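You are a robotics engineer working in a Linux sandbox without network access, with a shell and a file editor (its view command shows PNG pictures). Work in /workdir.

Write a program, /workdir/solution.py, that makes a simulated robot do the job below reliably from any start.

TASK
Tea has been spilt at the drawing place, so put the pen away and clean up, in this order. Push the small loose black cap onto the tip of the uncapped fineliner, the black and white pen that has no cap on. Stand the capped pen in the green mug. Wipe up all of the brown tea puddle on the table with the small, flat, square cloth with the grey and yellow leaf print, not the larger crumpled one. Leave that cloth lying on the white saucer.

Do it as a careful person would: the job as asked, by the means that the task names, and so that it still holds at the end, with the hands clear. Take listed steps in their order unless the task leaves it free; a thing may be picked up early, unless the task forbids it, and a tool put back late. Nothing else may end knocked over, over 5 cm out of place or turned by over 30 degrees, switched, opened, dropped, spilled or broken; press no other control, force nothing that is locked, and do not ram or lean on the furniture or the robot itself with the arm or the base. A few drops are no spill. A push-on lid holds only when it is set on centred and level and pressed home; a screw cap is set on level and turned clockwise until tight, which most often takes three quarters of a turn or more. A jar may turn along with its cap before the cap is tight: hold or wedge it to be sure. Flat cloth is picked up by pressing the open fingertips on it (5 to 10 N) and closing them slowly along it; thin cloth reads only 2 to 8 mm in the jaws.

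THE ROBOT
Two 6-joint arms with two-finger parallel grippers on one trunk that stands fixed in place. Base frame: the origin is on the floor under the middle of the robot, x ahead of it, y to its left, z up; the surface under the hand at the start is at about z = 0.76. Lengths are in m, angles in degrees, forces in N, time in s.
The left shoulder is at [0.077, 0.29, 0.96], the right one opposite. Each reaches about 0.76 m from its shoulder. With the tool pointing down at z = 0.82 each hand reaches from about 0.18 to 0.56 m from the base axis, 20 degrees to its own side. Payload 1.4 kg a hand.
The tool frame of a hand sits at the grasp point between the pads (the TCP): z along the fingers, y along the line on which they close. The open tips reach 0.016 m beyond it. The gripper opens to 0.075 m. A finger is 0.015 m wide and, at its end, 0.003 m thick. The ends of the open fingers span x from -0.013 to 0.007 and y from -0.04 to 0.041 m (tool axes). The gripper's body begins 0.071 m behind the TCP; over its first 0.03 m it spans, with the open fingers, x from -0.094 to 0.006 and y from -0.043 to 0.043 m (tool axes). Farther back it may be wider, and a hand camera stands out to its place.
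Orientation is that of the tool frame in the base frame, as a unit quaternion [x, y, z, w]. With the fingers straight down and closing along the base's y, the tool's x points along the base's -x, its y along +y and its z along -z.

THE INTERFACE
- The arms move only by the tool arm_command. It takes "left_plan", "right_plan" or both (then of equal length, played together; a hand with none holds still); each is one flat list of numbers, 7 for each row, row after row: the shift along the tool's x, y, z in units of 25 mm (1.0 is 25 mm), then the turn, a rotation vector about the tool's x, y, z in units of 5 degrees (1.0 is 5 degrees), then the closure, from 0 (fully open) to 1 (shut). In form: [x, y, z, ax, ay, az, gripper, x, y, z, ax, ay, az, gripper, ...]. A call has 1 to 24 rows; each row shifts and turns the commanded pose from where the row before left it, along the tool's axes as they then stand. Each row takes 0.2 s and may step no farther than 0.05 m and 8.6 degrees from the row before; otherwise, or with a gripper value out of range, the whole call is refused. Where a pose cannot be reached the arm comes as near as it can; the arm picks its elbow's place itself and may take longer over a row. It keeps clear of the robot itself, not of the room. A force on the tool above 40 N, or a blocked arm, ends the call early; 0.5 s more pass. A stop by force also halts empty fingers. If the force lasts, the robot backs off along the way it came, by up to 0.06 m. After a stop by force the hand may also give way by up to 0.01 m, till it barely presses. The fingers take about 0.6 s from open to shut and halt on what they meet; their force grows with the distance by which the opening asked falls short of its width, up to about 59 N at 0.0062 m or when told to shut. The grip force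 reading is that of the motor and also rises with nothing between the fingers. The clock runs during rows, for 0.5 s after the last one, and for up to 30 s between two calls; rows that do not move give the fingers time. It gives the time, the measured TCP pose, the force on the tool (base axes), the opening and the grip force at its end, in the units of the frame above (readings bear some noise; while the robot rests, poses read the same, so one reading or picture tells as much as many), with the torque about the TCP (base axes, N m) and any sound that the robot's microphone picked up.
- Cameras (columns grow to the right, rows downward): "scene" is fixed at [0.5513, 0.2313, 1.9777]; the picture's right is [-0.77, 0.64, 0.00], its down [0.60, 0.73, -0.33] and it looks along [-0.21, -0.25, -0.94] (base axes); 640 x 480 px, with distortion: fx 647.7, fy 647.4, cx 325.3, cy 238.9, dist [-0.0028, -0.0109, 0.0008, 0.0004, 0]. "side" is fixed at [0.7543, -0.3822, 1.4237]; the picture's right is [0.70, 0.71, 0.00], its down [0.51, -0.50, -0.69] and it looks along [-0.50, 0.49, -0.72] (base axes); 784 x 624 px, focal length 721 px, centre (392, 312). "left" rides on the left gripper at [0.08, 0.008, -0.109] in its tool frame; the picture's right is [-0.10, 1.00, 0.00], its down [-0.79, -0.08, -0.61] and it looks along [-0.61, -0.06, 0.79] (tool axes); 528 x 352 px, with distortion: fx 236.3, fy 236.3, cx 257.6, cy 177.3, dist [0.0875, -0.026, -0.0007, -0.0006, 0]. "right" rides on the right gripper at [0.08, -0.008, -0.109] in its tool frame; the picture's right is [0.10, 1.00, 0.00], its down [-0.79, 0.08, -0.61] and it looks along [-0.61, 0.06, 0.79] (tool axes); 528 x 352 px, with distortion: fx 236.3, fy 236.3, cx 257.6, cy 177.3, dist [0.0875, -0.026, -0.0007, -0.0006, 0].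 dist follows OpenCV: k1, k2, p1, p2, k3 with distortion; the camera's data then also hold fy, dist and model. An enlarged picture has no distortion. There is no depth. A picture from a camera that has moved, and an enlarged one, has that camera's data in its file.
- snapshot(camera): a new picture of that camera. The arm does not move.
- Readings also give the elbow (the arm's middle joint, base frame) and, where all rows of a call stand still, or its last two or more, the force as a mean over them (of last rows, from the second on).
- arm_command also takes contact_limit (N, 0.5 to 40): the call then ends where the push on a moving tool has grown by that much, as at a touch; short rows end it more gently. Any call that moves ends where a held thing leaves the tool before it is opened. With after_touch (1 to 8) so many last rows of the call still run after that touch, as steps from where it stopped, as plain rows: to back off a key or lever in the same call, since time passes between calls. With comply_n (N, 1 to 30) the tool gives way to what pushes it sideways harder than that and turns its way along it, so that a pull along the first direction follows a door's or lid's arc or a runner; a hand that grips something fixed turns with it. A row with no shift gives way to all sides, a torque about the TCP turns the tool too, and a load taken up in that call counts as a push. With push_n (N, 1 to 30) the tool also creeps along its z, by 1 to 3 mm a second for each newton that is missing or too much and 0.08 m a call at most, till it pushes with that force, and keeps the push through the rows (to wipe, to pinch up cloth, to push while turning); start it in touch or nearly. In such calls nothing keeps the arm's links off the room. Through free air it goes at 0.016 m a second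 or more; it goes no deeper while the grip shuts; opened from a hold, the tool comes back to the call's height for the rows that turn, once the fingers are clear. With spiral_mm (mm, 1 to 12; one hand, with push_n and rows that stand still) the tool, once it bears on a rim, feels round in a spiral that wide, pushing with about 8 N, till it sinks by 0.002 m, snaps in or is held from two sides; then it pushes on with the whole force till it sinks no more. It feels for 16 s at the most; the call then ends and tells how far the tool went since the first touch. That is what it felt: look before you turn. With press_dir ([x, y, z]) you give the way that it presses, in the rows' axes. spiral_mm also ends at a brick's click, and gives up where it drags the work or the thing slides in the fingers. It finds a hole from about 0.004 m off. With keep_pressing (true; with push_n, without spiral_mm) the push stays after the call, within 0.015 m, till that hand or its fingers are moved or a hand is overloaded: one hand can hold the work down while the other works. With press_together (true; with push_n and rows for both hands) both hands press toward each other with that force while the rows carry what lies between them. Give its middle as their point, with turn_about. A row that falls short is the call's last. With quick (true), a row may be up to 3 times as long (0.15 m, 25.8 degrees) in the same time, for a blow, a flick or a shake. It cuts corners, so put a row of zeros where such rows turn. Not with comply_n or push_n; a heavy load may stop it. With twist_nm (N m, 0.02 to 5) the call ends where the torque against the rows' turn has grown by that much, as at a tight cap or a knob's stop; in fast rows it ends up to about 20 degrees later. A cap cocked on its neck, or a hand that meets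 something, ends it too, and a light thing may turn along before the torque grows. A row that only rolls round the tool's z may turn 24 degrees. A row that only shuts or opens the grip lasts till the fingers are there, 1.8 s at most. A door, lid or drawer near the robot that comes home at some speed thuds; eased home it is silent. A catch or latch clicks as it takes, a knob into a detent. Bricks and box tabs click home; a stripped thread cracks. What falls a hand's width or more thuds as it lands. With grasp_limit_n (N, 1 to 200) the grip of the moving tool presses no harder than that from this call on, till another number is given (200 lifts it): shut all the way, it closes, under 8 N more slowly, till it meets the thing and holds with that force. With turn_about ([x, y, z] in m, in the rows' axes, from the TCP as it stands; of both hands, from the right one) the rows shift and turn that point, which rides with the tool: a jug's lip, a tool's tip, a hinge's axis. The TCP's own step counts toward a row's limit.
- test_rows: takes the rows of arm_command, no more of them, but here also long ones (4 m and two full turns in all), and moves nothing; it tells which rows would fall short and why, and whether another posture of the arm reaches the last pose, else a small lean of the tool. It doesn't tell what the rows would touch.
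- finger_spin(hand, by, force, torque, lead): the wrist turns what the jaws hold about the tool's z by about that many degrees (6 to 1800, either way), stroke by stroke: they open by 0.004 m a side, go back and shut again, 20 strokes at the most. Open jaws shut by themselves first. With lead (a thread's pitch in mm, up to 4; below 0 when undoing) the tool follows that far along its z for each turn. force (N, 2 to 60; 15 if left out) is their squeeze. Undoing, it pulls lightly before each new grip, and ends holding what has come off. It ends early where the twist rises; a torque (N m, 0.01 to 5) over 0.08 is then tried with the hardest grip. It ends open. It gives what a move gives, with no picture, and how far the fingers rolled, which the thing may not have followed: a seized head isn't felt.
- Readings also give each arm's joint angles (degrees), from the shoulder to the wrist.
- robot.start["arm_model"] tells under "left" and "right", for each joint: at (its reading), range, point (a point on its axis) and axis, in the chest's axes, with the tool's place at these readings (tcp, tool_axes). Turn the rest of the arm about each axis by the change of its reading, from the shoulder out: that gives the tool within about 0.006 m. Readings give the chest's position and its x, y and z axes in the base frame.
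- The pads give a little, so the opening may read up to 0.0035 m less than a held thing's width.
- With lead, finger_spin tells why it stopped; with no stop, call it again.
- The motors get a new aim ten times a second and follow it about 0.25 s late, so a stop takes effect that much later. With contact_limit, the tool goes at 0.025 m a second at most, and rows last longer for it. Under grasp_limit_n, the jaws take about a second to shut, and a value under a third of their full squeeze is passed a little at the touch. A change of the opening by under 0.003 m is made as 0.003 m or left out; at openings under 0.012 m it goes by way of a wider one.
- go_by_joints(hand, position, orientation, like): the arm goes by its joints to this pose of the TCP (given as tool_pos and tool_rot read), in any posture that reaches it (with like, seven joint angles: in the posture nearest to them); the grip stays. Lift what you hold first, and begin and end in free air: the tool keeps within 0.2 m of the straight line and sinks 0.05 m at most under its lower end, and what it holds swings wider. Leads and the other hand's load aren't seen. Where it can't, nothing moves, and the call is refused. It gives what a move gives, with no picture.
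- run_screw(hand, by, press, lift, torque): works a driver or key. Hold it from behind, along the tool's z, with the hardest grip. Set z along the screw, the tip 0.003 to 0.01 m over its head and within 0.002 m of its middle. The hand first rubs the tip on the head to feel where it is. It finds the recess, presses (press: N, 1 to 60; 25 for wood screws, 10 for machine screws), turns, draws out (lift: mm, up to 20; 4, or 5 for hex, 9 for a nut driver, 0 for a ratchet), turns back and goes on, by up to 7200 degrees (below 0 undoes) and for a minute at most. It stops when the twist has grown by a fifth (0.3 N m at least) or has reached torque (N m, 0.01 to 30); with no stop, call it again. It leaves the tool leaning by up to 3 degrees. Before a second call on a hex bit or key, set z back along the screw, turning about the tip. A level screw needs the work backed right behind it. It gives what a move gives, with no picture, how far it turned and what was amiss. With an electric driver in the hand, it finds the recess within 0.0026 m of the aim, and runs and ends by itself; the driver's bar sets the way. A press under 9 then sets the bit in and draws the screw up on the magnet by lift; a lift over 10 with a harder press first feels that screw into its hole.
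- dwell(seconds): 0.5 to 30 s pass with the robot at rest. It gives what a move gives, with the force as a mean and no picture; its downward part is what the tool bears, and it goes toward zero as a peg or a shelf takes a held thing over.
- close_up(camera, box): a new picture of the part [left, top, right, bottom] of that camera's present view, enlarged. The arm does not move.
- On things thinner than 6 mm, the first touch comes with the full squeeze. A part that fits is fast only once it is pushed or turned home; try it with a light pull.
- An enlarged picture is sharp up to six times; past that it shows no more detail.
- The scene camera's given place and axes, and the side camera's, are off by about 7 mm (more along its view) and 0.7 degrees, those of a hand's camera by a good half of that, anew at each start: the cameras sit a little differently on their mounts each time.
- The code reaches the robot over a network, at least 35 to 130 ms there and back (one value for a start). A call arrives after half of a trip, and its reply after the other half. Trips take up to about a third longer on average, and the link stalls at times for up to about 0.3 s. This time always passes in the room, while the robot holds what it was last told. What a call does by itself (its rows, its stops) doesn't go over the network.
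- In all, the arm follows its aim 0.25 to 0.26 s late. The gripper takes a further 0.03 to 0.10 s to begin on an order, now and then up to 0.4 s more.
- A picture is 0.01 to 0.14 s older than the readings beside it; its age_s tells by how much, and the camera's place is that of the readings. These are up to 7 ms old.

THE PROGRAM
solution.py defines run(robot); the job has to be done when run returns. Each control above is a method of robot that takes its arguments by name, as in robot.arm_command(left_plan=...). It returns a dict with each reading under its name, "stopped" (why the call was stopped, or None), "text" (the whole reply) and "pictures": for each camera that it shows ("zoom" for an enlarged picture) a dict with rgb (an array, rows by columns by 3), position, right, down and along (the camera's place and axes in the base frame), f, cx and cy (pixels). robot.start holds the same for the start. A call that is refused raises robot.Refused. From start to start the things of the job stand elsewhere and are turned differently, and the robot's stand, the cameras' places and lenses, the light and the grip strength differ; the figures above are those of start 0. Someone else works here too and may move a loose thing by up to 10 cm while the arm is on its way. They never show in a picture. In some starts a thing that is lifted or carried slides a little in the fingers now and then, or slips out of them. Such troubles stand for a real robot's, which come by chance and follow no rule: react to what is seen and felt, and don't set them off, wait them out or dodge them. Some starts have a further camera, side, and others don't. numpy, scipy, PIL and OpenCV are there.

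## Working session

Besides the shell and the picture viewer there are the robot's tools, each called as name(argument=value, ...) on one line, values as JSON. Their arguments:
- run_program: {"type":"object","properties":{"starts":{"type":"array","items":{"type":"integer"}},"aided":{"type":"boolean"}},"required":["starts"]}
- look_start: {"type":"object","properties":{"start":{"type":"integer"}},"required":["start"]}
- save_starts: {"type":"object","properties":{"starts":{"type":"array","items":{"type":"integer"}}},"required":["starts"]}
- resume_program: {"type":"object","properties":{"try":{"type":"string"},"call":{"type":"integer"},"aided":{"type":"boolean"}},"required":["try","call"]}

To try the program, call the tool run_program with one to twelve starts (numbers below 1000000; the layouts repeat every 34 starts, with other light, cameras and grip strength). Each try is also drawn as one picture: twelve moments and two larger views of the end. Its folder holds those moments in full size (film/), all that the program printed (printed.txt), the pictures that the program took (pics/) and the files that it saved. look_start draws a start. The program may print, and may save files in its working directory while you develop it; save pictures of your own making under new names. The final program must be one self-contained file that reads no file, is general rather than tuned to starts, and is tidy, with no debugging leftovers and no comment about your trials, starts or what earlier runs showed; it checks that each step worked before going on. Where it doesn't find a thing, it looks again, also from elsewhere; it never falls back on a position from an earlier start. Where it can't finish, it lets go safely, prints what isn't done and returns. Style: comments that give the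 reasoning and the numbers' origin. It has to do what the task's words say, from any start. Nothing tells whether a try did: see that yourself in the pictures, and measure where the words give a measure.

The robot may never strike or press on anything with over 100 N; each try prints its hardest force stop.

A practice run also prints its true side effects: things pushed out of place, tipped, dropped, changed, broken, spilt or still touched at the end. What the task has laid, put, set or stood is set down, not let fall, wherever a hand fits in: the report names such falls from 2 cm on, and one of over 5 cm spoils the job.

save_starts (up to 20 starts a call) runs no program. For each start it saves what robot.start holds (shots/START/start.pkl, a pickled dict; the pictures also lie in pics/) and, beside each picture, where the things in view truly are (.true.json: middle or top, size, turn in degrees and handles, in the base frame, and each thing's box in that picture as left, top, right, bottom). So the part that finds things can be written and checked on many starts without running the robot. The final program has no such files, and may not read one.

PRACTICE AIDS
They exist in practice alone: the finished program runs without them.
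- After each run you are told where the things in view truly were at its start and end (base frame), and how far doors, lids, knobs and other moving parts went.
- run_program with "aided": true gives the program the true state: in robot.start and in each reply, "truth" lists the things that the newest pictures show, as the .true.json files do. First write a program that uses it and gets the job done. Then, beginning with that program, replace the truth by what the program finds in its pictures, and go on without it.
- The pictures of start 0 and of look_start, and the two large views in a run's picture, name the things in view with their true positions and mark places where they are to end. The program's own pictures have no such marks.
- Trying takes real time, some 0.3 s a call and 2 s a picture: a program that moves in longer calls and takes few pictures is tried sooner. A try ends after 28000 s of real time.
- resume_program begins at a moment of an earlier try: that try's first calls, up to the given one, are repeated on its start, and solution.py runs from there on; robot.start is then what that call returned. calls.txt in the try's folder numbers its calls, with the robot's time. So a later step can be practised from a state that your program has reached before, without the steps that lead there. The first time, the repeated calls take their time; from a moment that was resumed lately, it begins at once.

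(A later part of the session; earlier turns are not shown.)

```bash
cd /workdir; cat src/h_room.py; cat dev/j.py; cat dev/build.py
```

```text
# ---------------------------------------------------------------------------------- room to move

FINGERTIP = np.array([0.004, 0.0, 0.016])       # in the tool's frame: what touches the table first
HOVER = 0.06                                    # a hand arrives this far above its work
TILT = np.radians(28)                           # the pen enters its cap at this slant
MOVED = 0.10                                    # how far someone may have moved a thing

# Spheres (tool x, y, z, radius) that cover the hand.  For the fingers, y is a share of the opening.
FINGER_SPHERES = np.array([(-0.002, 0.5, 0.008, 0.009), (-0.008, 0.5, -0.008, 0.016), (-0.022, 0.35, -0.035, 0.026)])
GRIPPER_SPHERES = np.array([(x, y, -0.07, 0.02) for x in (-0.078, -0.044, -0.01) for y in (-0.028, 0, 0.028)]
                           + [(-0.06, 0, -0.05, 0.022), (-0.043, 0, -0.11, 0.033), (-0.043, 0, -0.15, 0.035),
                              (0.02, 0, -0.12, 0.01), (0.05, 0, -0.12, 0.012), (0.08, 0, -0.12, 0.02)])
SHOULDER_PLATE = np.array([(0.06, 0.0, 0.84), (0.125, 0.5, 0.033)])     # middle and half sizes


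class Body:
    """Spheres round a hand, its load and its arm, for a stack of postures."""

    def __init__(self, hand, joints, opening=None, loaded=True):
        error = hand.misreading.at(hand.joints)
        poses, points, _ = hand.arm.chain(joints)
        self.hand, self.poses, self.leeway = hand, twisted(poses, error), hand.arm.leeway(joints)
        opening = hand.opening if opening is None else opening
        fingers = FINGER_SPHERES[:, None] * [[1, -opening, 1, 1], [1, opening, 1, 1]]
        tips = [fingers[0], fingers[1]]
        if loaded and hand.load:
            tips.append(np.column_stack([hand.load.at(np.linspace(0, hand.load.length, 6)),
                                         np.full(6, hand.load.radius)]))
        spheres = np.vstack(tips + [fingers[2], GRIPPER_SPHERES])
        shoulder, elbow, wrist, wrist_end = np.moveaxis(points[..., 1:5, :] + error[:3], -2, 0)
        links = np.stack([wrist_end, *np.linspace(wrist, elbow, 6), *np.linspace(elbow, shoulder, 5)[1:3]], axis=-2)
        self.centres = np.concatenate([apply(self.poses[..., None, :, :], spheres[:, :3]), links], axis=-2)
        self.radii = np.append(spheres[:, 3], np.full(links.shape[-2], 0.045))
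        self.heights = self.centres[..., 2] - TABLE_Z - self.radii
        self.rest = slice(sum(map(len, tips)), None)        # the spheres that have no business at the table

    @classmethod
    def at(cls, hand, poses, **options):
        """The same for tool poses; those out of reach get a leeway below zero."""
        joints, miss = hand.arm.solve(twisted(poses, -hand.misreading.at(hand.joints)), hand.arm.home)
        body = cls(hand, joints, **options)
        body.leeway = np.where(miss < 0.001, body.leeway, -50 * miss)
        return body

    def gap_to(self, other):
        apart = np.linalg.norm(self.centres[..., :, None, :] - other.centres[..., None, :, :], axis=-1)
        return (apart - self.radii[:, None] - other.radii).min(axis=(-2, -1))

    def gap_to_post(self, foot, radius, height):
        beside = np.linalg.norm(self.centres[..., :2] - foot[:2], axis=-1) - radius
        above = self.centres[..., 2] - TABLE_Z - height
        outside = np.hypot(np.maximum(beside, 0), np.maximum(above, 0))
        return (outside + np.minimum(np.maximum(beside, above), 0) - self.radii).min(axis=-1)

    def gap_to_sight(self, point, camera, spheres=slice(None)):
        """How clear of this body the line of sight from a point to a camera is."""
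        ray = unit(camera - point)[..., None, :]
        offsets = self.centres - point[..., None, :]
        along = np.maximum(np.sum(offsets * ray, axis=-1, keepdims=True), 0)
        return (np.linalg.norm(offsets - along * ray, axis=-1) - self.radii)[..., spheres].min(axis=-1)


def search(limits, rate, count=400):
    """Rate random tries within the limits, and narrow the search round the best.

    `rate` gives two lists of marks: for what must be, and for what should be.  A mark is 0 at the
    limit and 1 where there is enough.  Gives the best try and its worst mark of the first kind.
    """
    low, high = np.transpose(limits)
    random = np.random.default_rng(0)
    tries = random.uniform(low, high, (count, len(low)))
    for narrowing in (0.12, 0.06, 0.03, 0.0):
        must, should = (np.array([np.reshape(mark, (len(tries), -1)).min(axis=1) for mark in marks])
                        for marks in rate(tries))
        order = np.argsort(np.sum(6 * np.maximum(1 - must, 0) ** 2, axis=0) + np.sum(np.clip(1 - should, 0, 2) ** 2, axis=0))
        DEBUG['marks'] = (must[:, order[0]].round(2), should[:, order[0]].round(2), tries[order[0]])
        elite = tries[order[:10]]
        drawn = np.repeat(elite, count // 30, axis=0)
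        tries = np.vstack([elite, np.clip(drawn + random.normal(0, narrowing * (high - low), drawn.shape), low, high)])
    return elite[0], must[:, order[0]].min()


def middle_of(place):
    """The middle of a thing's place, whichever form that has."""
    if isinstance(place, Rod):
        return place.middle
    return place.foot if isinstance(place, Mug) else np.reshape(place, (-1, 3)).mean(axis=0)


def holding(load, front, heading, rise, roll):
    """Tool poses that put a held rod's front there, pointing that way and rolled about its axis."""
    axis, side = rising(heading, rise), level(heading + np.pi / 2)
    across = side * np.cos(roll)[..., None] + np.cross(axis, side) * np.sin(roll)[..., None]
    return placed(basis(axis, across) @ basis(load.axis, np.array([0.0, 1.0, 0.0])).T, load.front, front)


class Room:
    """Knows what the hands must keep clear of, and chooses poses and ways that do."""

    # Whatever else is on the table is taken to be low on this side of the job's things, or they
    # would be out of reach, and of any height beyond them.
    CLUTTER = 0.06
    ENOUGH = 0.2        # a plan with a worse mark than this is not carried out

    def __init__(self, rig, eyes):
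        self.rig, self.eyes = rig, eyes
        self.places = {}                # by name: where each thing on the table was last seen
        self.doubted = set()            # the names of those that have been moved since
        self.stood_pen = None           # the way that the pen leans in the mug
        self.far = WORK_AREA[1]         # how far ahead the job's things lie

    def posts(self):
        """Upright cylinders (name, foot, radius, height) round the things that stand up."""
        mug, saucer, cap = (self.places.get(name) for name in ("mug", "saucer", "cap"))
        posts = []
        if mug is not None:
            posts += [("mug", mug.foot, MUG_RADIUS, MUG_HEIGHT)]
            posts += [("mug", mug.foot + reach * mug.handle, 0.012, MUG_HEIGHT - 0.01) for reach in (0.05, 0.065)]
            if self.stood_pen is not None:
                posts += [("mug", mug.foot + MUG_RADIUS * self.stood_pen, 0.025, MUG_HEIGHT + 0.03)]
        if saucer is not None:
            posts += [("saucer", saucer, SAUCER_RADIUS, SAUCER_HEIGHT)]
        if cap is not None and cap.stands:
            posts += [("cap", cap.front, 2 * ROD_RADIUS, CAP_LENGTH)]
        return [(name, foot, radius + MOVED * (name in self.doubted), height) for name, foot, radius, height in posts]

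    def without_arms(self, view):
        """The scene camera's view with the arms masked out: a camera's bracket looks much like a pen."""
        mask = np.zeros(view.rgb.shape[:2], np.uint8)
        for body in (Body(hand, hand.joints) for hand in self.rig.hands):
            for centre, radius in zip(body.centres, body.radii):
                cv2.circle(mask, view.project(centre).astype(int).tolist(),
                           int((radius + 0.012) / view.pixel_size(centre)), 1, cv2.FILLED)
        view.hidden = mask > 0
        return view

    def survey(self):
        return self.without_arms(self.eyes.survey())

    def close(self, point, reach):
        return self.without_arms(self.eyes.close("scene", point, reach))

    def marks(self, body, but=None, other=None):
        """Marks for reach and for the gaps to table, robot and things; and two for the gaps to clutter."""
        other = other or Body(self.rig.other(body.hand), self.rig.other(body.hand).joints)
        outside = np.maximum(np.abs(body.centres - SHOULDER_PLATE[0]) - SHOULDER_PLATE[1], 0)
        gaps = [body.heights[..., body.rest].min(axis=-1), (np.linalg.norm(outside, axis=-1) - body.radii).min(axis=-1),
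                body.gap_to(other)]
        gaps += [body.gap_to_post(*post) for name, *post in self.posts() if name != but]
        bare = self.eyes.map.bare_under(body.centres)
        low = np.maximum(bare - body.radii, body.heights - self.CLUTTER)[..., body.rest]
        tall = np.maximum(bare, self.far - body.centres[..., 0]) - body.radii
        return [body.leeway, np.min(gaps, axis=0) / 0.025], [1 + low / 0.06, 0.7 + tall / 0.08]

    def free_under(self, points):
        """How far the table is bare and dry all round the spots under these points."""
        free = self.eyes.map.bare_under(points)
        for name, place in self.places.items():
            radius = 0.02 if name == "cap" else 0.055
            free = np.minimum(free, np.linalg.norm((points - middle_of(place))[..., :2], axis=-1) - radius)
        return np.maximum(free, 0)

    def over_bare_wood(self, hand, poses):
        """A mark for what lies under the load, should it slip out."""
        ends = hand.load.at(np.array([0, 0.5, 1]) * hand.load.length)
        return self.free_under(apply(poses[..., None, :, :], ends)).mean(axis=-1) / 0.06

    def travel(self, hand, target, but=None):
        """Go to the target by a way that is clear, short and low: a bulge on the straight way in joints."""
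        goal = hand.joints_for(target)
        parts = np.linspace(0, 1, 17)[1:-1, None]

        def way(bulge):
            return hand.joints + parts * (goal - hand.joints) + np.sin(np.pi * parts) ** 0.7 * bulge[..., None, :]

        def rate(tries):
            body = Body(hand, way(tries))
            (reach, gap), should = self.marks(body, but)
            lowest = body.heights.min(axis=-1)
            should += [np.minimum(gap, 1).mean(axis=1), 1 - np.linalg.norm(tries, axis=1) / 1.5]
            if hand.load:
                should += [np.minimum(self.over_bare_wood(hand, body.poses), 1).mean(axis=1), 1.2 - lowest / 0.3]
            return [3 * reach, gap, lowest / 0.03], should
        bulge, mark = search(np.multiply.outer([0.35, 0.45, 0.45, 0.5, 0.3, 0.3], [-1, 1]), rate, 200)
        if mark < -0.3:
            raise Trouble(f"the {hand.name} hand finds no clear way")
        hand.follow(np.vstack([way(bulge), goal]))

    def axes_for(self, hand, spots, headings, leans=(10, 42), lean=20, rolls=(0, 0), liked=None, but=None, **options):
        """Tool axes with which the fingertips can be at all the spots and above them, and their mark."""
        spots = np.vstack([spots, spots + HOVER * UP])

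        def axes(tries):
            heading, leaning, roll = np.transpose(tries)
            return turn(level(heading) * np.radians(roll)[..., None]) @ pointing_down(heading, leaning)

        def rate(tries):
            must, should = self.marks(Body.at(hand, placed(axes(tries)[:, None], FINGERTIP, spots), **options), but)
            should += list(1 - np.abs(tries - [np.mean(headings), lean, 0]).T / [[8], [40], [40]])
            return must, should + ([liked(tries[:, 0])] if liked else [])
        best, mark = search([headings, leans, rolls], rate, 150)
        return axes(best), mark

    def aside(self, hand, point):
        """A pose in which a loaded hand waits low over bare wood.  It leaves what lies round the
        point in the scene camera's sight, and room for the other hand to work there."""
        camera, other = self.eyes.camera("scene").position, self.rig.other(hand)
        worker = Body.at(other, placed(pointing_down(other.bearing(point), 25), FINGERTIP, point))

        def poses(tries):
            x, y, height, heading, lean = np.transpose(tries)
            return pose_of(pointing_down(heading, lean), np.stack([x, y, TABLE_Z + height], axis=-1))

        def rate(tries):
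            body = Body.at(hand, poses(tries))
            must, should = self.marks(body)
            lowest = body.heights.min(axis=-1)
            should += [self.over_bare_wood(hand, body.poses), 1.2 - lowest / 0.2, body.gap_to(worker) / 0.04,
                       np.min([body.gap_to_sight(spot, camera) for spot in circle(point, 0.05, 6)], axis=0) / 0.03,
                       1 - np.linalg.norm(body.poses[:, :3, 3] - hand.pose[:3, 3], axis=1) / 0.6]
            return must + [lowest / 0.035], should
        return poses(search([(0.25, self.far - 0.07), (-0.42, 0.36), (0.05, 0.2), (-2.0, 2.0), (0, 45)], rate, 2000)[0])

    def meeting(self, pen_hand, cap_hand):
        """Poses in which the hands hold the pen's tip 4 cm before the cap's mouth, and their mark.

        The cap hand's camera and the scene camera have to see that from clearly different sides,
        against bare wood.
        """
        scene = self.eyes.camera("scene").position

        def pen_poses(tries, depth=0.0, tilt=0.0):
            heading, rise, roll, _ = np.transpose(tries)[3:]
            return holding(pen_hand.load, tries[..., :3] + depth * rising(heading, rise), heading, rise - tilt, roll)

        def cap_poses(tries):
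            heading, rise, _, roll = np.transpose(tries)[3:]
            return holding(cap_hand.load, tries[..., :3], heading + np.pi, -rise, roll)

        def rate(tries):
            mouth, axis = tries[:, :3], rising(tries[:, 3], tries[:, 4])
            cap = Body.at(cap_hand, cap_poses(tries), loaded=False)
            entering, *others = (Body.at(pen_hand, pen_poses(tries, depth, tilt), loaded=False) for depth, tilt
                                 in ((0.0, TILT), (-0.04, TILT), (-0.02, 0.0), (PEN_SHOULDER, 0.0)))
            must, should = self.marks(cap)
            for pen in (entering, *others):
                must += self.marks(pen, other=cap)[0] + [pen.heights / 0.04]
            eye = (cap.poses @ cap_hand.mount)[:, :3, 3]
            planes = [np.cross(unit(camera - mouth), axis) for camera in (eye, scene)]
            should += [np.linalg.norm(np.cross(*planes), axis=1) / 0.6, -unit(mouth - eye)[:, 2] / 0.6]
            for point in (mouth + 0.012 * axis, mouth - 0.04 * axis):
                should += [body.gap_to_sight(point, scene, body.rest) / 0.015 for body in (entering, cap)]
                should += [self.eyes.map.bare_behind(point, camera) / 0.025 for camera in (eye, scene)]
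            should += [self.over_bare_wood(body.hand, body.poses) for body in (entering, cap)]
            return must, should
        best, mark = search([(0.30, 0.48), (-0.10, 0.12), (TABLE_Z + 0.07, TABLE_Z + 0.15),
                             *np.radians([(-115, -40), (5, 45), (-60, 60), (-150, 150)])], rate, 1500)
        return pen_poses(best, -0.04, TILT), cap_poses(best), mark

    def into_mug(self, hand):
        """Poses with the pen's foot over the mug and on its floor, and their mark.

        The pen is set down leaning, as it will come to rest, so that it has little left to topple.
        """
        mug = self.places["mug"].foot
        to_puddle = unit(middle_of(self.places.get("puddle", MIDDLE)) - mug)       # leave that side free

        def poses(tries):
            heading, slant, roll = np.transpose(tries)
            return [holding(hand.load, foot, heading, slant - np.pi / 2, roll)
                    for foot in (mug + (MUG_HEIGHT + 0.03) * UP, mug + MUG_FLOOR * UP + 0.014 * level(heading))]

        def rate(tries):
            over, inside = poses(tries)
            must, should = self.marks(Body.at(hand, over))
            must += [1.5 * mark for mark in self.marks(Body.at(hand, inside, opening=0.04, loaded=False))[0]]
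            return must, should + [tries[:, 1] / np.radians(20), 0.7 + 0.3 * level(tries[:, 0]) @ to_puddle]
        best, mark = search(np.radians([(-180, 180), (8, 20), (-180, 180)]), rate, 1000)
        return *poses(best), mark

    def onto_table(self, hand, heading):
        """A pose that sets the load down on bare wood: a cap that stood upright again, all else flat."""
        upright = hand.holds == "cap" and hand.load.axis[2] > 0.8

        def poses(tries):
            x, y, way, rise, roll = np.transpose(tries)
            front = np.stack([x, y, TABLE_Z + hand.load.radius * np.cos(rise)], axis=-1)
            return holding(hand.load, front + level(way) * np.cos(rise)[..., None] * hand.load.length / 2, way, rise, roll)

        def rate(tries):
            body = Body.at(hand, poses(tries))
            must, should = self.marks(body)
            must += [self.over_bare_wood(hand, body.poses), 1 + body.heights[:, :2] / 0.01]
            should += [1 - np.linalg.norm(tries[:, :2] - MIDDLE[:2], axis=1) / 0.3, 1 + (not upright) * tries[:, 3] / 0.3,
                       0.5 + 0.5 * np.cos(tries[:, 2] - heading)]
            return must, should
        rises = (-90, -90) if upright else (-25, 0)
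        return poses(search([(0.28, 0.55), (-0.3, 0.3), *np.radians([(-180, 180), rises, (-180, 180)])], rate, 3000)[0])
# dev: hooks for the whole job
def mm(x): return (np.asarray(x)*1000).round(1)
_job_run=run
def _T(name):
    r=DEBUG['rec']
    for t in r.truth:
        if t['name']==name and 'centre' in t and t['centre'][1]<0.3: return t
def _crop(v,items,centre,reach,size=300):
    c=v.project(centre); r=reach/v.pixel_size(centre); k=size/(2*r)
    M=np.array([[k,0,size/2-k*c[0]],[0,k,size/2-k*c[1]]]); im=cv2.warpAffine(np.ascontiguousarray(np.clip(v.rgb,0,255).astype(np.uint8)[:,:,::-1]),M,(size,size),flags=cv2.INTER_CUBIC)
    for o,rod in items:
        for pts,_ in o.parts(rod.front[None],rod.axis[None],v.position):
            for p in v.project(pts[0])@M[:,:2].T+M[:,2]: cv2.circle(im,tuple(np.round(p*4).astype(int).tolist()),4,(0,255,0),-1,cv2.LINE_AA,2)
    return im
DEBUG['crops']=[]
def _pick(job,hand,name,rod,seen,contrast,view):
    fine('pick',name,'loc',view.located,DEBUG.get('locate'),'moved',mm(seen.middle-rod.middle)[:2],'%.1fdeg'%np.degrees(angle_between(seen.axis,rod.axis)),'c %.2f'%contrast)
    DEBUG['crops'].append(('%d %s %.2f'%(DEBUG['rec'].n,name,contrast),_crop(view,[(OUTLINES[name],seen)],rod.middle,0.025+rod.length/2)))
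def _meet(job,hand,outline,seen,contrast,views):
    d=(seen.front-hand.rod.front)@hand.pose[:3,:3]
    DEBUG['m0']=DEBUG.get('m0','')+' | %s %s %.1f c%.2f'%(hand.holds,mm(d),np.degrees(angle_between(seen.axis,hand.rod.axis)),contrast)
    if hand is job.right and contrast>=SEEN: return
    fine(DEBUG.pop('m0'))
    for v in views: DEBUG['crops'].append(('%d %.2f'%(DEBUG['rec'].n,contrast),_crop(v,[(outline,seen),(CAP_FRONT,job.right.rod)],job.right.rod.at(-0.015),0.045)))
def _wet(job,wet,puddle):
    fine('tea left',len(wet),'of',len(puddle)); DEBUG.setdefault('teas',[]).append(len(wet)); drying,was,plans=DEBUG['tea']
    a=cv2.cvtColor(np.clip(128+drying*500,0,255).astype(np.uint8),cv2.COLOR_GRAY2BGR)
    if len(wet): a[tuple(np.round(plans[0].index(wet)).astype(int).T)+(2,)]=255
    DEBUG['crops'].append(('%d tea %d'%(DEBUG['rec'].n,len(wet)),cv2.resize(a,(300,300))))
    DEBUG['crops'].append(('%d after'%DEBUG['rec'].n,_crop(plans[1].view,[],puddle.mean(0),0.085)))
def fine(*a):
    r=DEBUG['rec']; DEBUG.setdefault('fine',[]).append(' '.join(map(str,('[%d %.0fs]'%(r.n,r.time),)+a)))
def _tip(c,tag):
    fine(tag,mm(c.tip),'%.1fdeg'%np.degrees(angle_between(c.left.rod.axis,-c.right.rod.axis)),c.rig.heard)
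def _bare(name,b):
    if b>0: fine('bare',name,'%.2f'%b)
def _cloth(job,hand,tag):
    r=DEBUG['rec'].last
    fine(tag,hand.name,'tip',mm(apply(hand.pose,FINGERTIP)),'open',mm(hand.opening),'F',r[hand.name+'_force'])
DEBUG.update(located=lambda h,v:(v.located or fine('NOT located',h.name,DEBUG.get('locate')),DEBUG.setdefault('locs',[]).append(DEBUG.get('locate'))),bare=_bare,wet=_wet,fine_=fine,pick=_pick,meet=_meet,tip=_tip,cloth=_cloth,say=lambda *a:(note(*a),fine(*a)))
def experiment(robot):
    try: _job_run(robot)
    finally: pickle.dump(DEBUG['crops'],open('crops.pkl','wb')); note('tea',DEBUG.get('teas'),'cpu %.0f'%time.process_time()); fine(DEBUG.get('locs')); open('fine.txt','w').write('\n'.join(DEBUG.get('fine',[]))+'\n')
import glob,sys
def source(extra=()):
    s=''.join(open(f).read() for f in sorted(glob.glob('/workdir/src/*.py')))
    return s+'\nDEBUG={}\n'+''.join('\n'+open('/workdir/dev/'+e).read() for e in extra)
if __name__=='__main__':
    open('/workdir/solution.py','w').write(source(sys.argv[1:] or ['j.py','rec.py']))
```

```bash
cd /workdir; cat src/a_base.py src/b_map.py
```

```text
"""Cap the fineliner, stand it in the mug, wipe up the tea and leave the cloth on the saucer.

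The arms' readings are off by centimetres and degrees, far more than a 10 mm cap allows.  So the
scene camera first draws a map of the table top.  A hand's camera finds its own true pose by
matching the wood grain to that map, and all fine work is measured in pictures.
Lengths are in metres, forces in newtons, and angles in radians unless they are named degrees.
"""
import collections
import copy
import itertools

import cv2
import numpy as np
from scipy.interpolate import interp1d
from scipy.ndimage import map_coordinates
from scipy.optimize import least_squares
from scipy.spatial import cKDTree
from scipy.spatial.transform import Rotation

TABLE_Z = 0.76                          # given with the task
WORK_AREA = (0.16, 0.72, -0.52, 0.42)   # x and y limits: what the two hands can reach of the table
MAP_AREA = (0.16, 0.80, -0.56, 0.46)    # the hand cameras see farther than the hands reach
MIDDLE = np.array([0.40, 0.0, TABLE_Z])  # both hands work well here
UP = np.array([0.0, 0.0, 1.0])
FULL_OPENING = 0.075
EMPTY = 0.0015                          # even thin cloth holds the jaws 2 mm apart

# Sizes of the things, measured in enlarged pictures.
ROD_RADIUS = 0.005                      # of the pen's barrel and of its cap
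PEN_LENGTH = 0.120
PEN_SHOULDER = 0.023                    # where the barrel begins and the cap's mouth comes to rest
PEN_PROFILE = ((0.008, 0.0147, 0.0235, 0.0245), (0.0008, 0.0036, 0.0036, 0.0049))   # places and radii
CAP_LENGTH = 0.038
CAPPED_LENGTH = PEN_LENGTH + CAP_LENGTH - PEN_SHOULDER
MUG_RADIUS, MUG_HEIGHT, MUG_FLOOR = 0.039, 0.095, 0.007
SAUCER_RADIUS, SAUCER_HEIGHT = 0.060, 0.017
CLOTH_SIDE, CLOTH_HEIGHT = 0.098, 0.005

# A finger's outline as its own camera sees it, round the tip: tool x, y from the pad outward, tool z.
FINGER_OUTLINE = np.array([(-28, 0.6, -13), (-20, 0.6, 0), (-4, 0.6, 16), (6, 0.6, 16), (6, 3.1, 16),
                           (6, 6, 0), (6, 8.4, -12)]) / 1000


class Trouble(Exception):
    """A step could not be done."""


# ---------------------------------------------------------------------------------- geometry

def unit(v):
    v = np.asarray(v, float)
    return v / np.linalg.norm(v, axis=-1, keepdims=True)


def turn(rotvec):
    """Rotation matrix (or matrices) of a rotation vector."""
    return Rotation.from_rotvec(np.reshape(rotvec, (-1, 3))).as_matrix().reshape(np.shape(rotvec) + (3,))


def rotvec_of(matrix):
    return Rotation.from_matrix(matrix.reshape(-1, 3, 3)).as_rotvec().reshape(matrix.shape[:-1])


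def level(heading):
    """Horizontal unit vector."""
    return np.stack([np.cos(heading), np.sin(heading), 0.0 * heading], axis=-1)


def rising(heading, rise):
    """Unit vector (or vectors) that points so far above the horizontal."""
    return level(heading) * np.cos(rise)[..., None] + UP * np.sin(rise)[..., None]


def circle(centre, radius, count=24):
    return centre + radius * level(np.arange(count) * 2 * np.pi / count)


def heading_of(v):
    return np.arctan2(v[1], v[0])


def on_table(xy, height=0.0):
    return np.array([xy[0], xy[1], TABLE_Z + height])


def angle_between(a, b):
    return np.arctan2(np.linalg.norm(np.cross(a, b)), np.dot(a, b))


def swing(a, b):
    """The shortest rotation that takes direction a to direction b."""
    axis = np.cross(a, b)
    size = np.linalg.norm(axis)
    return np.eye(3) if size < 1e-9 else turn(axis / size * angle_between(a, b))


def basis(first, second):
    """Right-handed axes (as columns): along `first`, then as near to `second` as can be."""
    first = unit(first)
    second = unit(second - first * np.sum(first * second, axis=-1, keepdims=True))
    return np.stack([first, second, np.cross(first, second)], axis=-1)


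def pose_of(rotation, position):
    """A pose as a 4 x 4 matrix (or a stack of them)."""
    pose = np.zeros(np.broadcast_shapes(np.shape(rotation)[:-2], np.shape(position)[:-1]) + (4, 4))
    pose[..., :3, :3], pose[..., :3, 3], pose[..., 3, 3] = rotation, position, 1.0
    return pose


def placed(rotation, tool_point, target):
    """The pose with these axes that puts a point of the tool's frame on the target."""
    return pose_of(rotation, target - rotation @ np.asarray(tool_point, float))


def apply(pose, points):
    """Points of a pose's frame in the base frame: one pose and any points, or any poses and one point."""
    return (pose[..., :3, :3] @ np.asarray(points, float)[..., None])[..., 0] + pose[..., :3, 3]


def twist(start, end):
    """Shift and rotation vector, in base axes, from one pose to another."""
    rotation = end[..., :3, :3] @ np.swapaxes(start[..., :3, :3], -1, -2)
    return np.concatenate([end[..., :3, 3] - start[..., :3, 3], rotvec_of(rotation)], axis=-1)


def twisted(pose, change):
    return pose_of(turn(change[..., 3:]) @ pose[..., :3, :3], pose[..., :3, 3] + change[..., :3])


def shifted(pose, shift):
    return pose_of(pose[..., :3, :3], pose[..., :3, 3] + shift)


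def between(start, end, parts, tool_point=(0.0, 0.0, 0.0)):
    """Poses at these parts of the way, with a point of the tool's frame going straight."""
    parts = np.asarray(parts)[:, None]
    first, last = apply(start, tool_point), apply(end, tool_point)
    return placed(turn(parts * twist(start, end)[3:]) @ start[:3, :3], tool_point, first + parts * (last - first))


def pointing_down(heading, lean_degrees=0.0):
    """Tool axes with the fingers down and leaning forward, the camera behind them."""
    ahead = level(heading)
    side = np.cross(UP, ahead)
    upright = np.stack([-ahead, side, np.cross(side, ahead)], axis=-1)
    return turn(-side * np.radians(lean_degrees)[..., None]) @ upright


# ---------------------------------------------------------------------------------- pictures

def blur(image, sigma):
    return cv2.GaussianBlur(image, (0, 0), sigma)


def blur_within(image, mask, sigma):
    """Local mean over the pixels of `mask` alone."""
    weight = mask.astype(np.float32)
    if image.ndim == 3:
        return blur(image * weight[..., None], sigma) / (blur(weight, sigma)[..., None] + 1e-6)
    return blur(image * weight, sigma) / (blur(weight, sigma) + 1e-6)


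def morph(mask, operation, size):
    disc = cv2.getStructuringElement(cv2.MORPH_ELLIPSE, (size, size))
    return cv2.morphologyEx(mask.astype(np.uint8), operation, disc) > 0


def ramp(values, zero, one):
    return np.clip((values - zero) / (one - zero), 0, 1).astype(np.float32)


def blobs(mask, least):
    """The connected parts of a mask that have at least so many pixels, largest first."""
    count, labels, stats, _ = cv2.connectedComponentsWithStats(mask.astype(np.uint8))
    order = sorted(range(1, count), key=lambda k: -stats[k, cv2.CC_STAT_AREA])
    return [labels == k for k in order if stats[k, cv2.CC_STAT_AREA] >= least]


def brownness(rgb):
    red, _, blue = np.moveaxis(rgb.astype(np.float32), -1, 0)
    return np.maximum(red - blue, 0) / np.sqrt(red + 20)


class View:
    """A picture with its camera.  The pose can be corrected after the picture was taken."""

    def __init__(self, picture):
        self.rgb = np.asarray(picture["rgb"])
        self.position = np.array(picture["position"], float)
        axes = np.column_stack([picture["right"], picture["down"], picture["along"]])
        self.axes = Rotation.from_matrix(axes).as_matrix()
        self.focal = np.array([picture["f"], picture.get("fy", picture["f"])], float)
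        self.centre = np.array([picture["cx"], picture["cy"]], float) - 0.5   # as array indices
        self.dist = np.array(picture.get("dist", np.zeros(5)), float)
        self.hidden = None              # pixels that show the camera's own gripper

    @property
    def size(self):
        return np.array(self.rgb.shape[1::-1])

    @property
    def pose(self):
        return pose_of(self.axes, self.position)

    @pose.setter
    def pose(self, pose):
        self.axes, self.position = pose[:3, :3], pose[:3, 3]

    def project(self, points):
        local = (np.asarray(points) - self.position) @ self.axes
        flat = local[..., :2] / np.maximum(local[..., 2:], 1e-3)
        if self.dist.any():
            k1, k2, p1, p2, _ = self.dist
            x, y = flat[..., 0], flat[..., 1]
            r2 = np.minimum(x * x + y * y, 2.5)     # the polynomial folds back beyond the corners
            gain = 1 + k1 * r2 + k2 * r2 * r2
            flat = np.stack([x * gain + 2 * p1 * x * y + p2 * (r2 + 2 * x * x),
                             y * gain + p1 * (r2 + 2 * y * y) + 2 * p2 * x * y], axis=-1)
        return flat * self.focal + self.centre

    def sample(self, points):
        """Colours at a 2-d grid of points in space, and which of them the camera sees."""
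        pixels = np.clip(self.project(points), -10, 10000).astype(np.float32)
        seen = np.all((pixels >= 0) & (pixels <= self.size - 1), axis=-1)
        seen &= (points - self.position) @ self.axes[:, 2] > 0.02
        if self.hidden is not None:
            seen &= cv2.remap(self.hidden.astype(np.uint8), pixels, None, cv2.INTER_NEAREST) == 0
        colours = cv2.remap(self.rgb.astype(np.float32), pixels, None, cv2.INTER_LINEAR,
                            borderMode=cv2.BORDER_REPLICATE)
        return colours, seen

    def pixel_size(self, point):
        return np.linalg.norm(point - self.position) / self.focal[0]


class Plan:
    """A view redrawn from straight above on a level plane; rows run along x, columns along y."""

    def __init__(self, view, area=WORK_AREA, height=0.0, step=0.001):
        self.view, self.step, self.origin = view, step, np.array([area[0], area[2]])
        x, y = np.meshgrid(np.arange(area[0], area[1], step), np.arange(area[2], area[3], step),
                           indexing="ij")
        self.points = np.dstack([x, y, np.full(x.shape, TABLE_Z + height)])
        self.rgb, self.seen = view.sample(self.points)
        offset = self.points - view.position
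        stretch = np.sum(offset ** 2, axis=2) / np.abs(offset[..., 2]) / view.focal[0]
        self.seen &= stretch < 0.006    # a pixel that covers more than 6 mm shows nothing of use
        red, green, blue = np.log(self.rgb + 8).transpose(2, 0, 1)
        self.light = np.log(self.rgb.mean(axis=2) + 8)
        self.warmth, self.redness, self.yellowness = red - blue, red - green, green - blue
        brown = (self.warmth > 0.14) & (self.redness > 0.05) & (self.rgb.mean(axis=2) < 215)
        self.wood = morph(morph(brown, cv2.MORPH_CLOSE, 5), cv2.MORPH_ERODE, 5) & self.seen
        if self.wood.any():             # in warm light white things pass for brown, but far less so
            pale = self.redness < 0.4 * np.percentile(self.redness[self.wood], 70)
            self.wood &= ~morph(morph(pale, cv2.MORPH_OPEN, 3), cv2.MORPH_DILATE, 5)

    def xy(self, row, column):
        return self.origin + np.array([row, column], float) * self.step

    def index(self, points):
        return (np.asarray(points)[..., :2] - self.origin) / self.step

    def wood_level(self, channel, spread=0.02):
        """What the channel reads on the bare wood round each pixel."""
        if not self.wood.any():
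            return np.full(channel.shape, channel.mean(), np.float32)
        small = [cv2.resize(a, None, fx=0.25, fy=0.25, interpolation=cv2.INTER_AREA)
                 for a in (channel * self.wood, self.wood.astype(np.float32))]
        total, weight = (blur(a, spread / self.step / 4) for a in small)
        local = (total + 0.01 * np.median(channel[self.wood])) / (weight + 0.01)
        return cv2.resize(local.astype(np.float32), channel.shape[::-1])

    def dullness(self):
        """1 on black, grey and white things; shadows and knots keep more of the wood's brown."""
        brown = brownness(self.rgb)
        return ramp(brown / np.maximum(self.wood_level(brown), 1), 0.65, 0.35) * self.seen

    def whiteness(self):
        lighter = ramp(self.light - self.wood_level(self.light), 0.1, 0.5)
        greyer = ramp(self.warmth / np.maximum(self.wood_level(self.warmth), 0.1), 0.8, 0.5)
        return lighter * greyer * self.seen

    def grain(self):
        """The wood's pattern at 1 to 6 mm, of even contrast whatever the light and the glare."""
        matt = np.log(np.maximum(self.rgb[..., 0] - 0.65 * self.rgb[..., 2], 0) + 10)     # the sheen is white
        detail = blur_within(matt, self.wood, 1.2) - blur_within(matt, self.wood, 6)
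        contrast = np.sqrt(blur_within(detail * detail, self.wood, 6) + 0.012 ** 2)
        return (detail / contrast * self.wood).astype(np.float32)


def area_round(point, reach):
    return (point[0] - reach, point[0] + reach, point[1] - reach, point[1] + reach)


class TableMap:
    """The wood grain as the scene camera saw it.  Its frame is the one that all work is done in."""

    def __init__(self, view):
        self.plan = plan = Plan(view, MAP_AREA)
        self.grain = plan.grain()
        near = plan.wood & (np.linalg.norm(plan.points - MIDDLE, axis=2) < 0.15)
        lighter, redder = (blur(channel, 2) - np.median(channel[near]) for channel in (plan.light, plan.redness))
        bare = morph(plan.wood, cv2.MORPH_CLOSE, 25)                            # the pen and its cap will be gone
        bare &= ~morph(lighter > 0.45, cv2.MORPH_OPEN, 15)                      # things of paler wood
        bare &= ~morph((lighter < 0) & (redder < -0.3 * plan.redness), cv2.MORPH_OPEN, 25)      # the floor
        self.bare = cv2.distanceTransform(bare.astype(np.uint8), cv2.DIST_L2, 3) * self.plan.step

    def bare_under(self, points):
        """How far the wood is bare all round the spots under these points."""
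        return map_coordinates(self.bare, np.moveaxis(self.plan.index(points)[None], -1, 0), order=1)[0]

    def bare_behind(self, points, camera):
        """The same for the spots that a camera sees behind the points."""
        rays = points - camera
        return self.bare_under(points + rays * (TABLE_Z - points[..., 2:]) / np.minimum(rays[..., 2:], -1e-3))

    def shows_wood(self, view, points):
        """The share of the points that have bare wood behind them in the view: nothing can be there."""
        smooth = copy.copy(view)
        smooth.rgb = blur(view.rgb.astype(np.float32), 1.0)

        def redness(points):
            colours, seen = (values[0] for values in smooth.sample(points[None]))
            return np.log((colours[:, 0] + 8) / (colours[:, 1] + 8)) * (seen & (colours[:, 0] > 50))
        wood = redness(self.plan.points[::8, ::8][self.bare[::8, ::8] > 0.02])
        usual = np.percentile(wood[wood > 0], 70) if np.any(wood > 0) else np.inf
        return np.mean(redness(points) > max(0.75 * usual, 0.22))      # lamplit white stays below 0.22

    def locate(self, view):
        """Correct the view's pose until its grain lies on the map's.  False if it will not."""
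        given = view.pose
        pivot = given[:3, 3] + 0.135 * given[:3, 2]         # a hand's error turns about its fingers
        spread = np.array([0.012] * 3 + [0.06] * 3)         # how far off the given pose may be

        def pose(change):
            rotation = turn(change[3:])
            return pose_of(rotation @ given[:3, :3], pivot + change[:3] + rotation @ (given[:3, 3] - pivot))

        def misses(change):
            camera = pose(change)
            world = rays @ camera[:3, :3].T
            return camera[:2, 3] + world[:, :2] * ((TABLE_Z - camera[2, 3]) / world[:, 2:]) - spots

        def residuals(change, chosen=slice(None)):
            weighted = np.einsum("nij,nj->ni", weights[chosen], misses(change)[chosen])
            return np.append(weighted / 0.0003, change / spread)

        change = np.zeros(6)
        for search, half, stride in ((40, 22, 16), (10, 16, 14), (4, 14, 12)):      # in mm
            view.pose = pose(change)
            rays, spots, weights = self.matches(view, search, half, stride)
            if len(rays) < 12:
                view.pose = given
                return False
            chosen = slice(None)
            if not change.any():
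                change, chosen = self.consensus(misses, spread)
            change = least_squares(residuals, change, args=(chosen,), loss="cauchy", f_scale=2).x
        agreeing = np.linalg.norm(misses(change), axis=1) < 0.0015
        DEBUG['locate'] = (int(agreeing.sum()), len(agreeing))
        found = bool(agreeing.sum() >= 25 + 0.2 * len(agreeing))      # a fifth agree by chance
        view.pose = pose(change) if found else given
        return found

    def matches(self, view, search, half, stride):
        """For patches of the view: their ray, their place on the map, and how sharp that is."""
        plan = Plan(view, MAP_AREA)
        grain = plan.grain()
        filled = cv2.blur(plan.wood.astype(np.float32), (2 * half + 1, 2 * half + 1))
        padded = np.pad(self.grain, search)
        rays, spots, weights = [], [], []
        for i, j in itertools.product(*(range(half, n - half, stride) for n in grain.shape)):
            if filled[i, j] < 0.7:
                continue
            window = padded[i - half:i + half + 2 * search + 1, j - half:j + half + 2 * search + 1]
            fit = cv2.matchTemplate(window, grain[i - half:i + half + 1, j - half:j + half + 1],
                                    cv2.TM_CCORR_NORMED)
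            peak, (a, b) = best_place(fit)
            if peak < 0.4 or min(a, b) == 0 or max(a, b) == 2 * search:
                continue
            # The peak's curvature: grain fixes a patch well across its streaks, poorly along them.
            near = fit[a - 1:a + 2, b - 1:b + 2].astype(float)
            mixed = (near[0, 2] + near[2, 0] - near[0, 0] - near[2, 2]) / 4
            curvature = np.array([[2 * peak - near[0, 1] - near[2, 1], mixed],
                                  [mixed, 2 * peak - near[1, 0] - near[1, 2]]])
            if np.linalg.eigvalsh(curvature)[0] < 1e-3:
                continue
            slope = np.array([near[2, 1] - near[0, 1], near[1, 2] - near[1, 0]]) / 2
            offset = np.array([a, b]) - search + np.clip(np.linalg.solve(curvature, slope), -1, 1)
            rays.append((plan.points[i, j] - view.position) @ view.axes)
            spots.append(plan.xy(i, j) + offset * plan.step)
            weights.append(np.linalg.cholesky(curvature / (1.05 - peak)).T)
        return np.array(rays), np.array(spots), np.array(weights)

    @staticmethod
    def consensus(misses, spread):
        """Of the pose changes that three matches suggest, the one that most matches agree with."""
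        start = misses(np.zeros(6))
        slopes = np.stack([(misses(1e-4 * step) - start) / 1e-4 for step in np.eye(6)], axis=-1)
        prior = np.diag((0.002 / spread) ** 2)
        random, best = np.random.default_rng(0), (-1, None, None)
        for _ in range(500):
            three = random.choice(len(start), 3, replace=False)
            rows = slopes[three].reshape(6, 6)
            change = -np.linalg.solve(rows.T @ rows + prior, rows.T @ start[three].ravel())
            agreeing = np.linalg.norm(start + slopes @ change, axis=1) < 0.004
            if agreeing.sum() > best[0]:
                best = (agreeing.sum(), change, agreeing)
        return best[1:]
```

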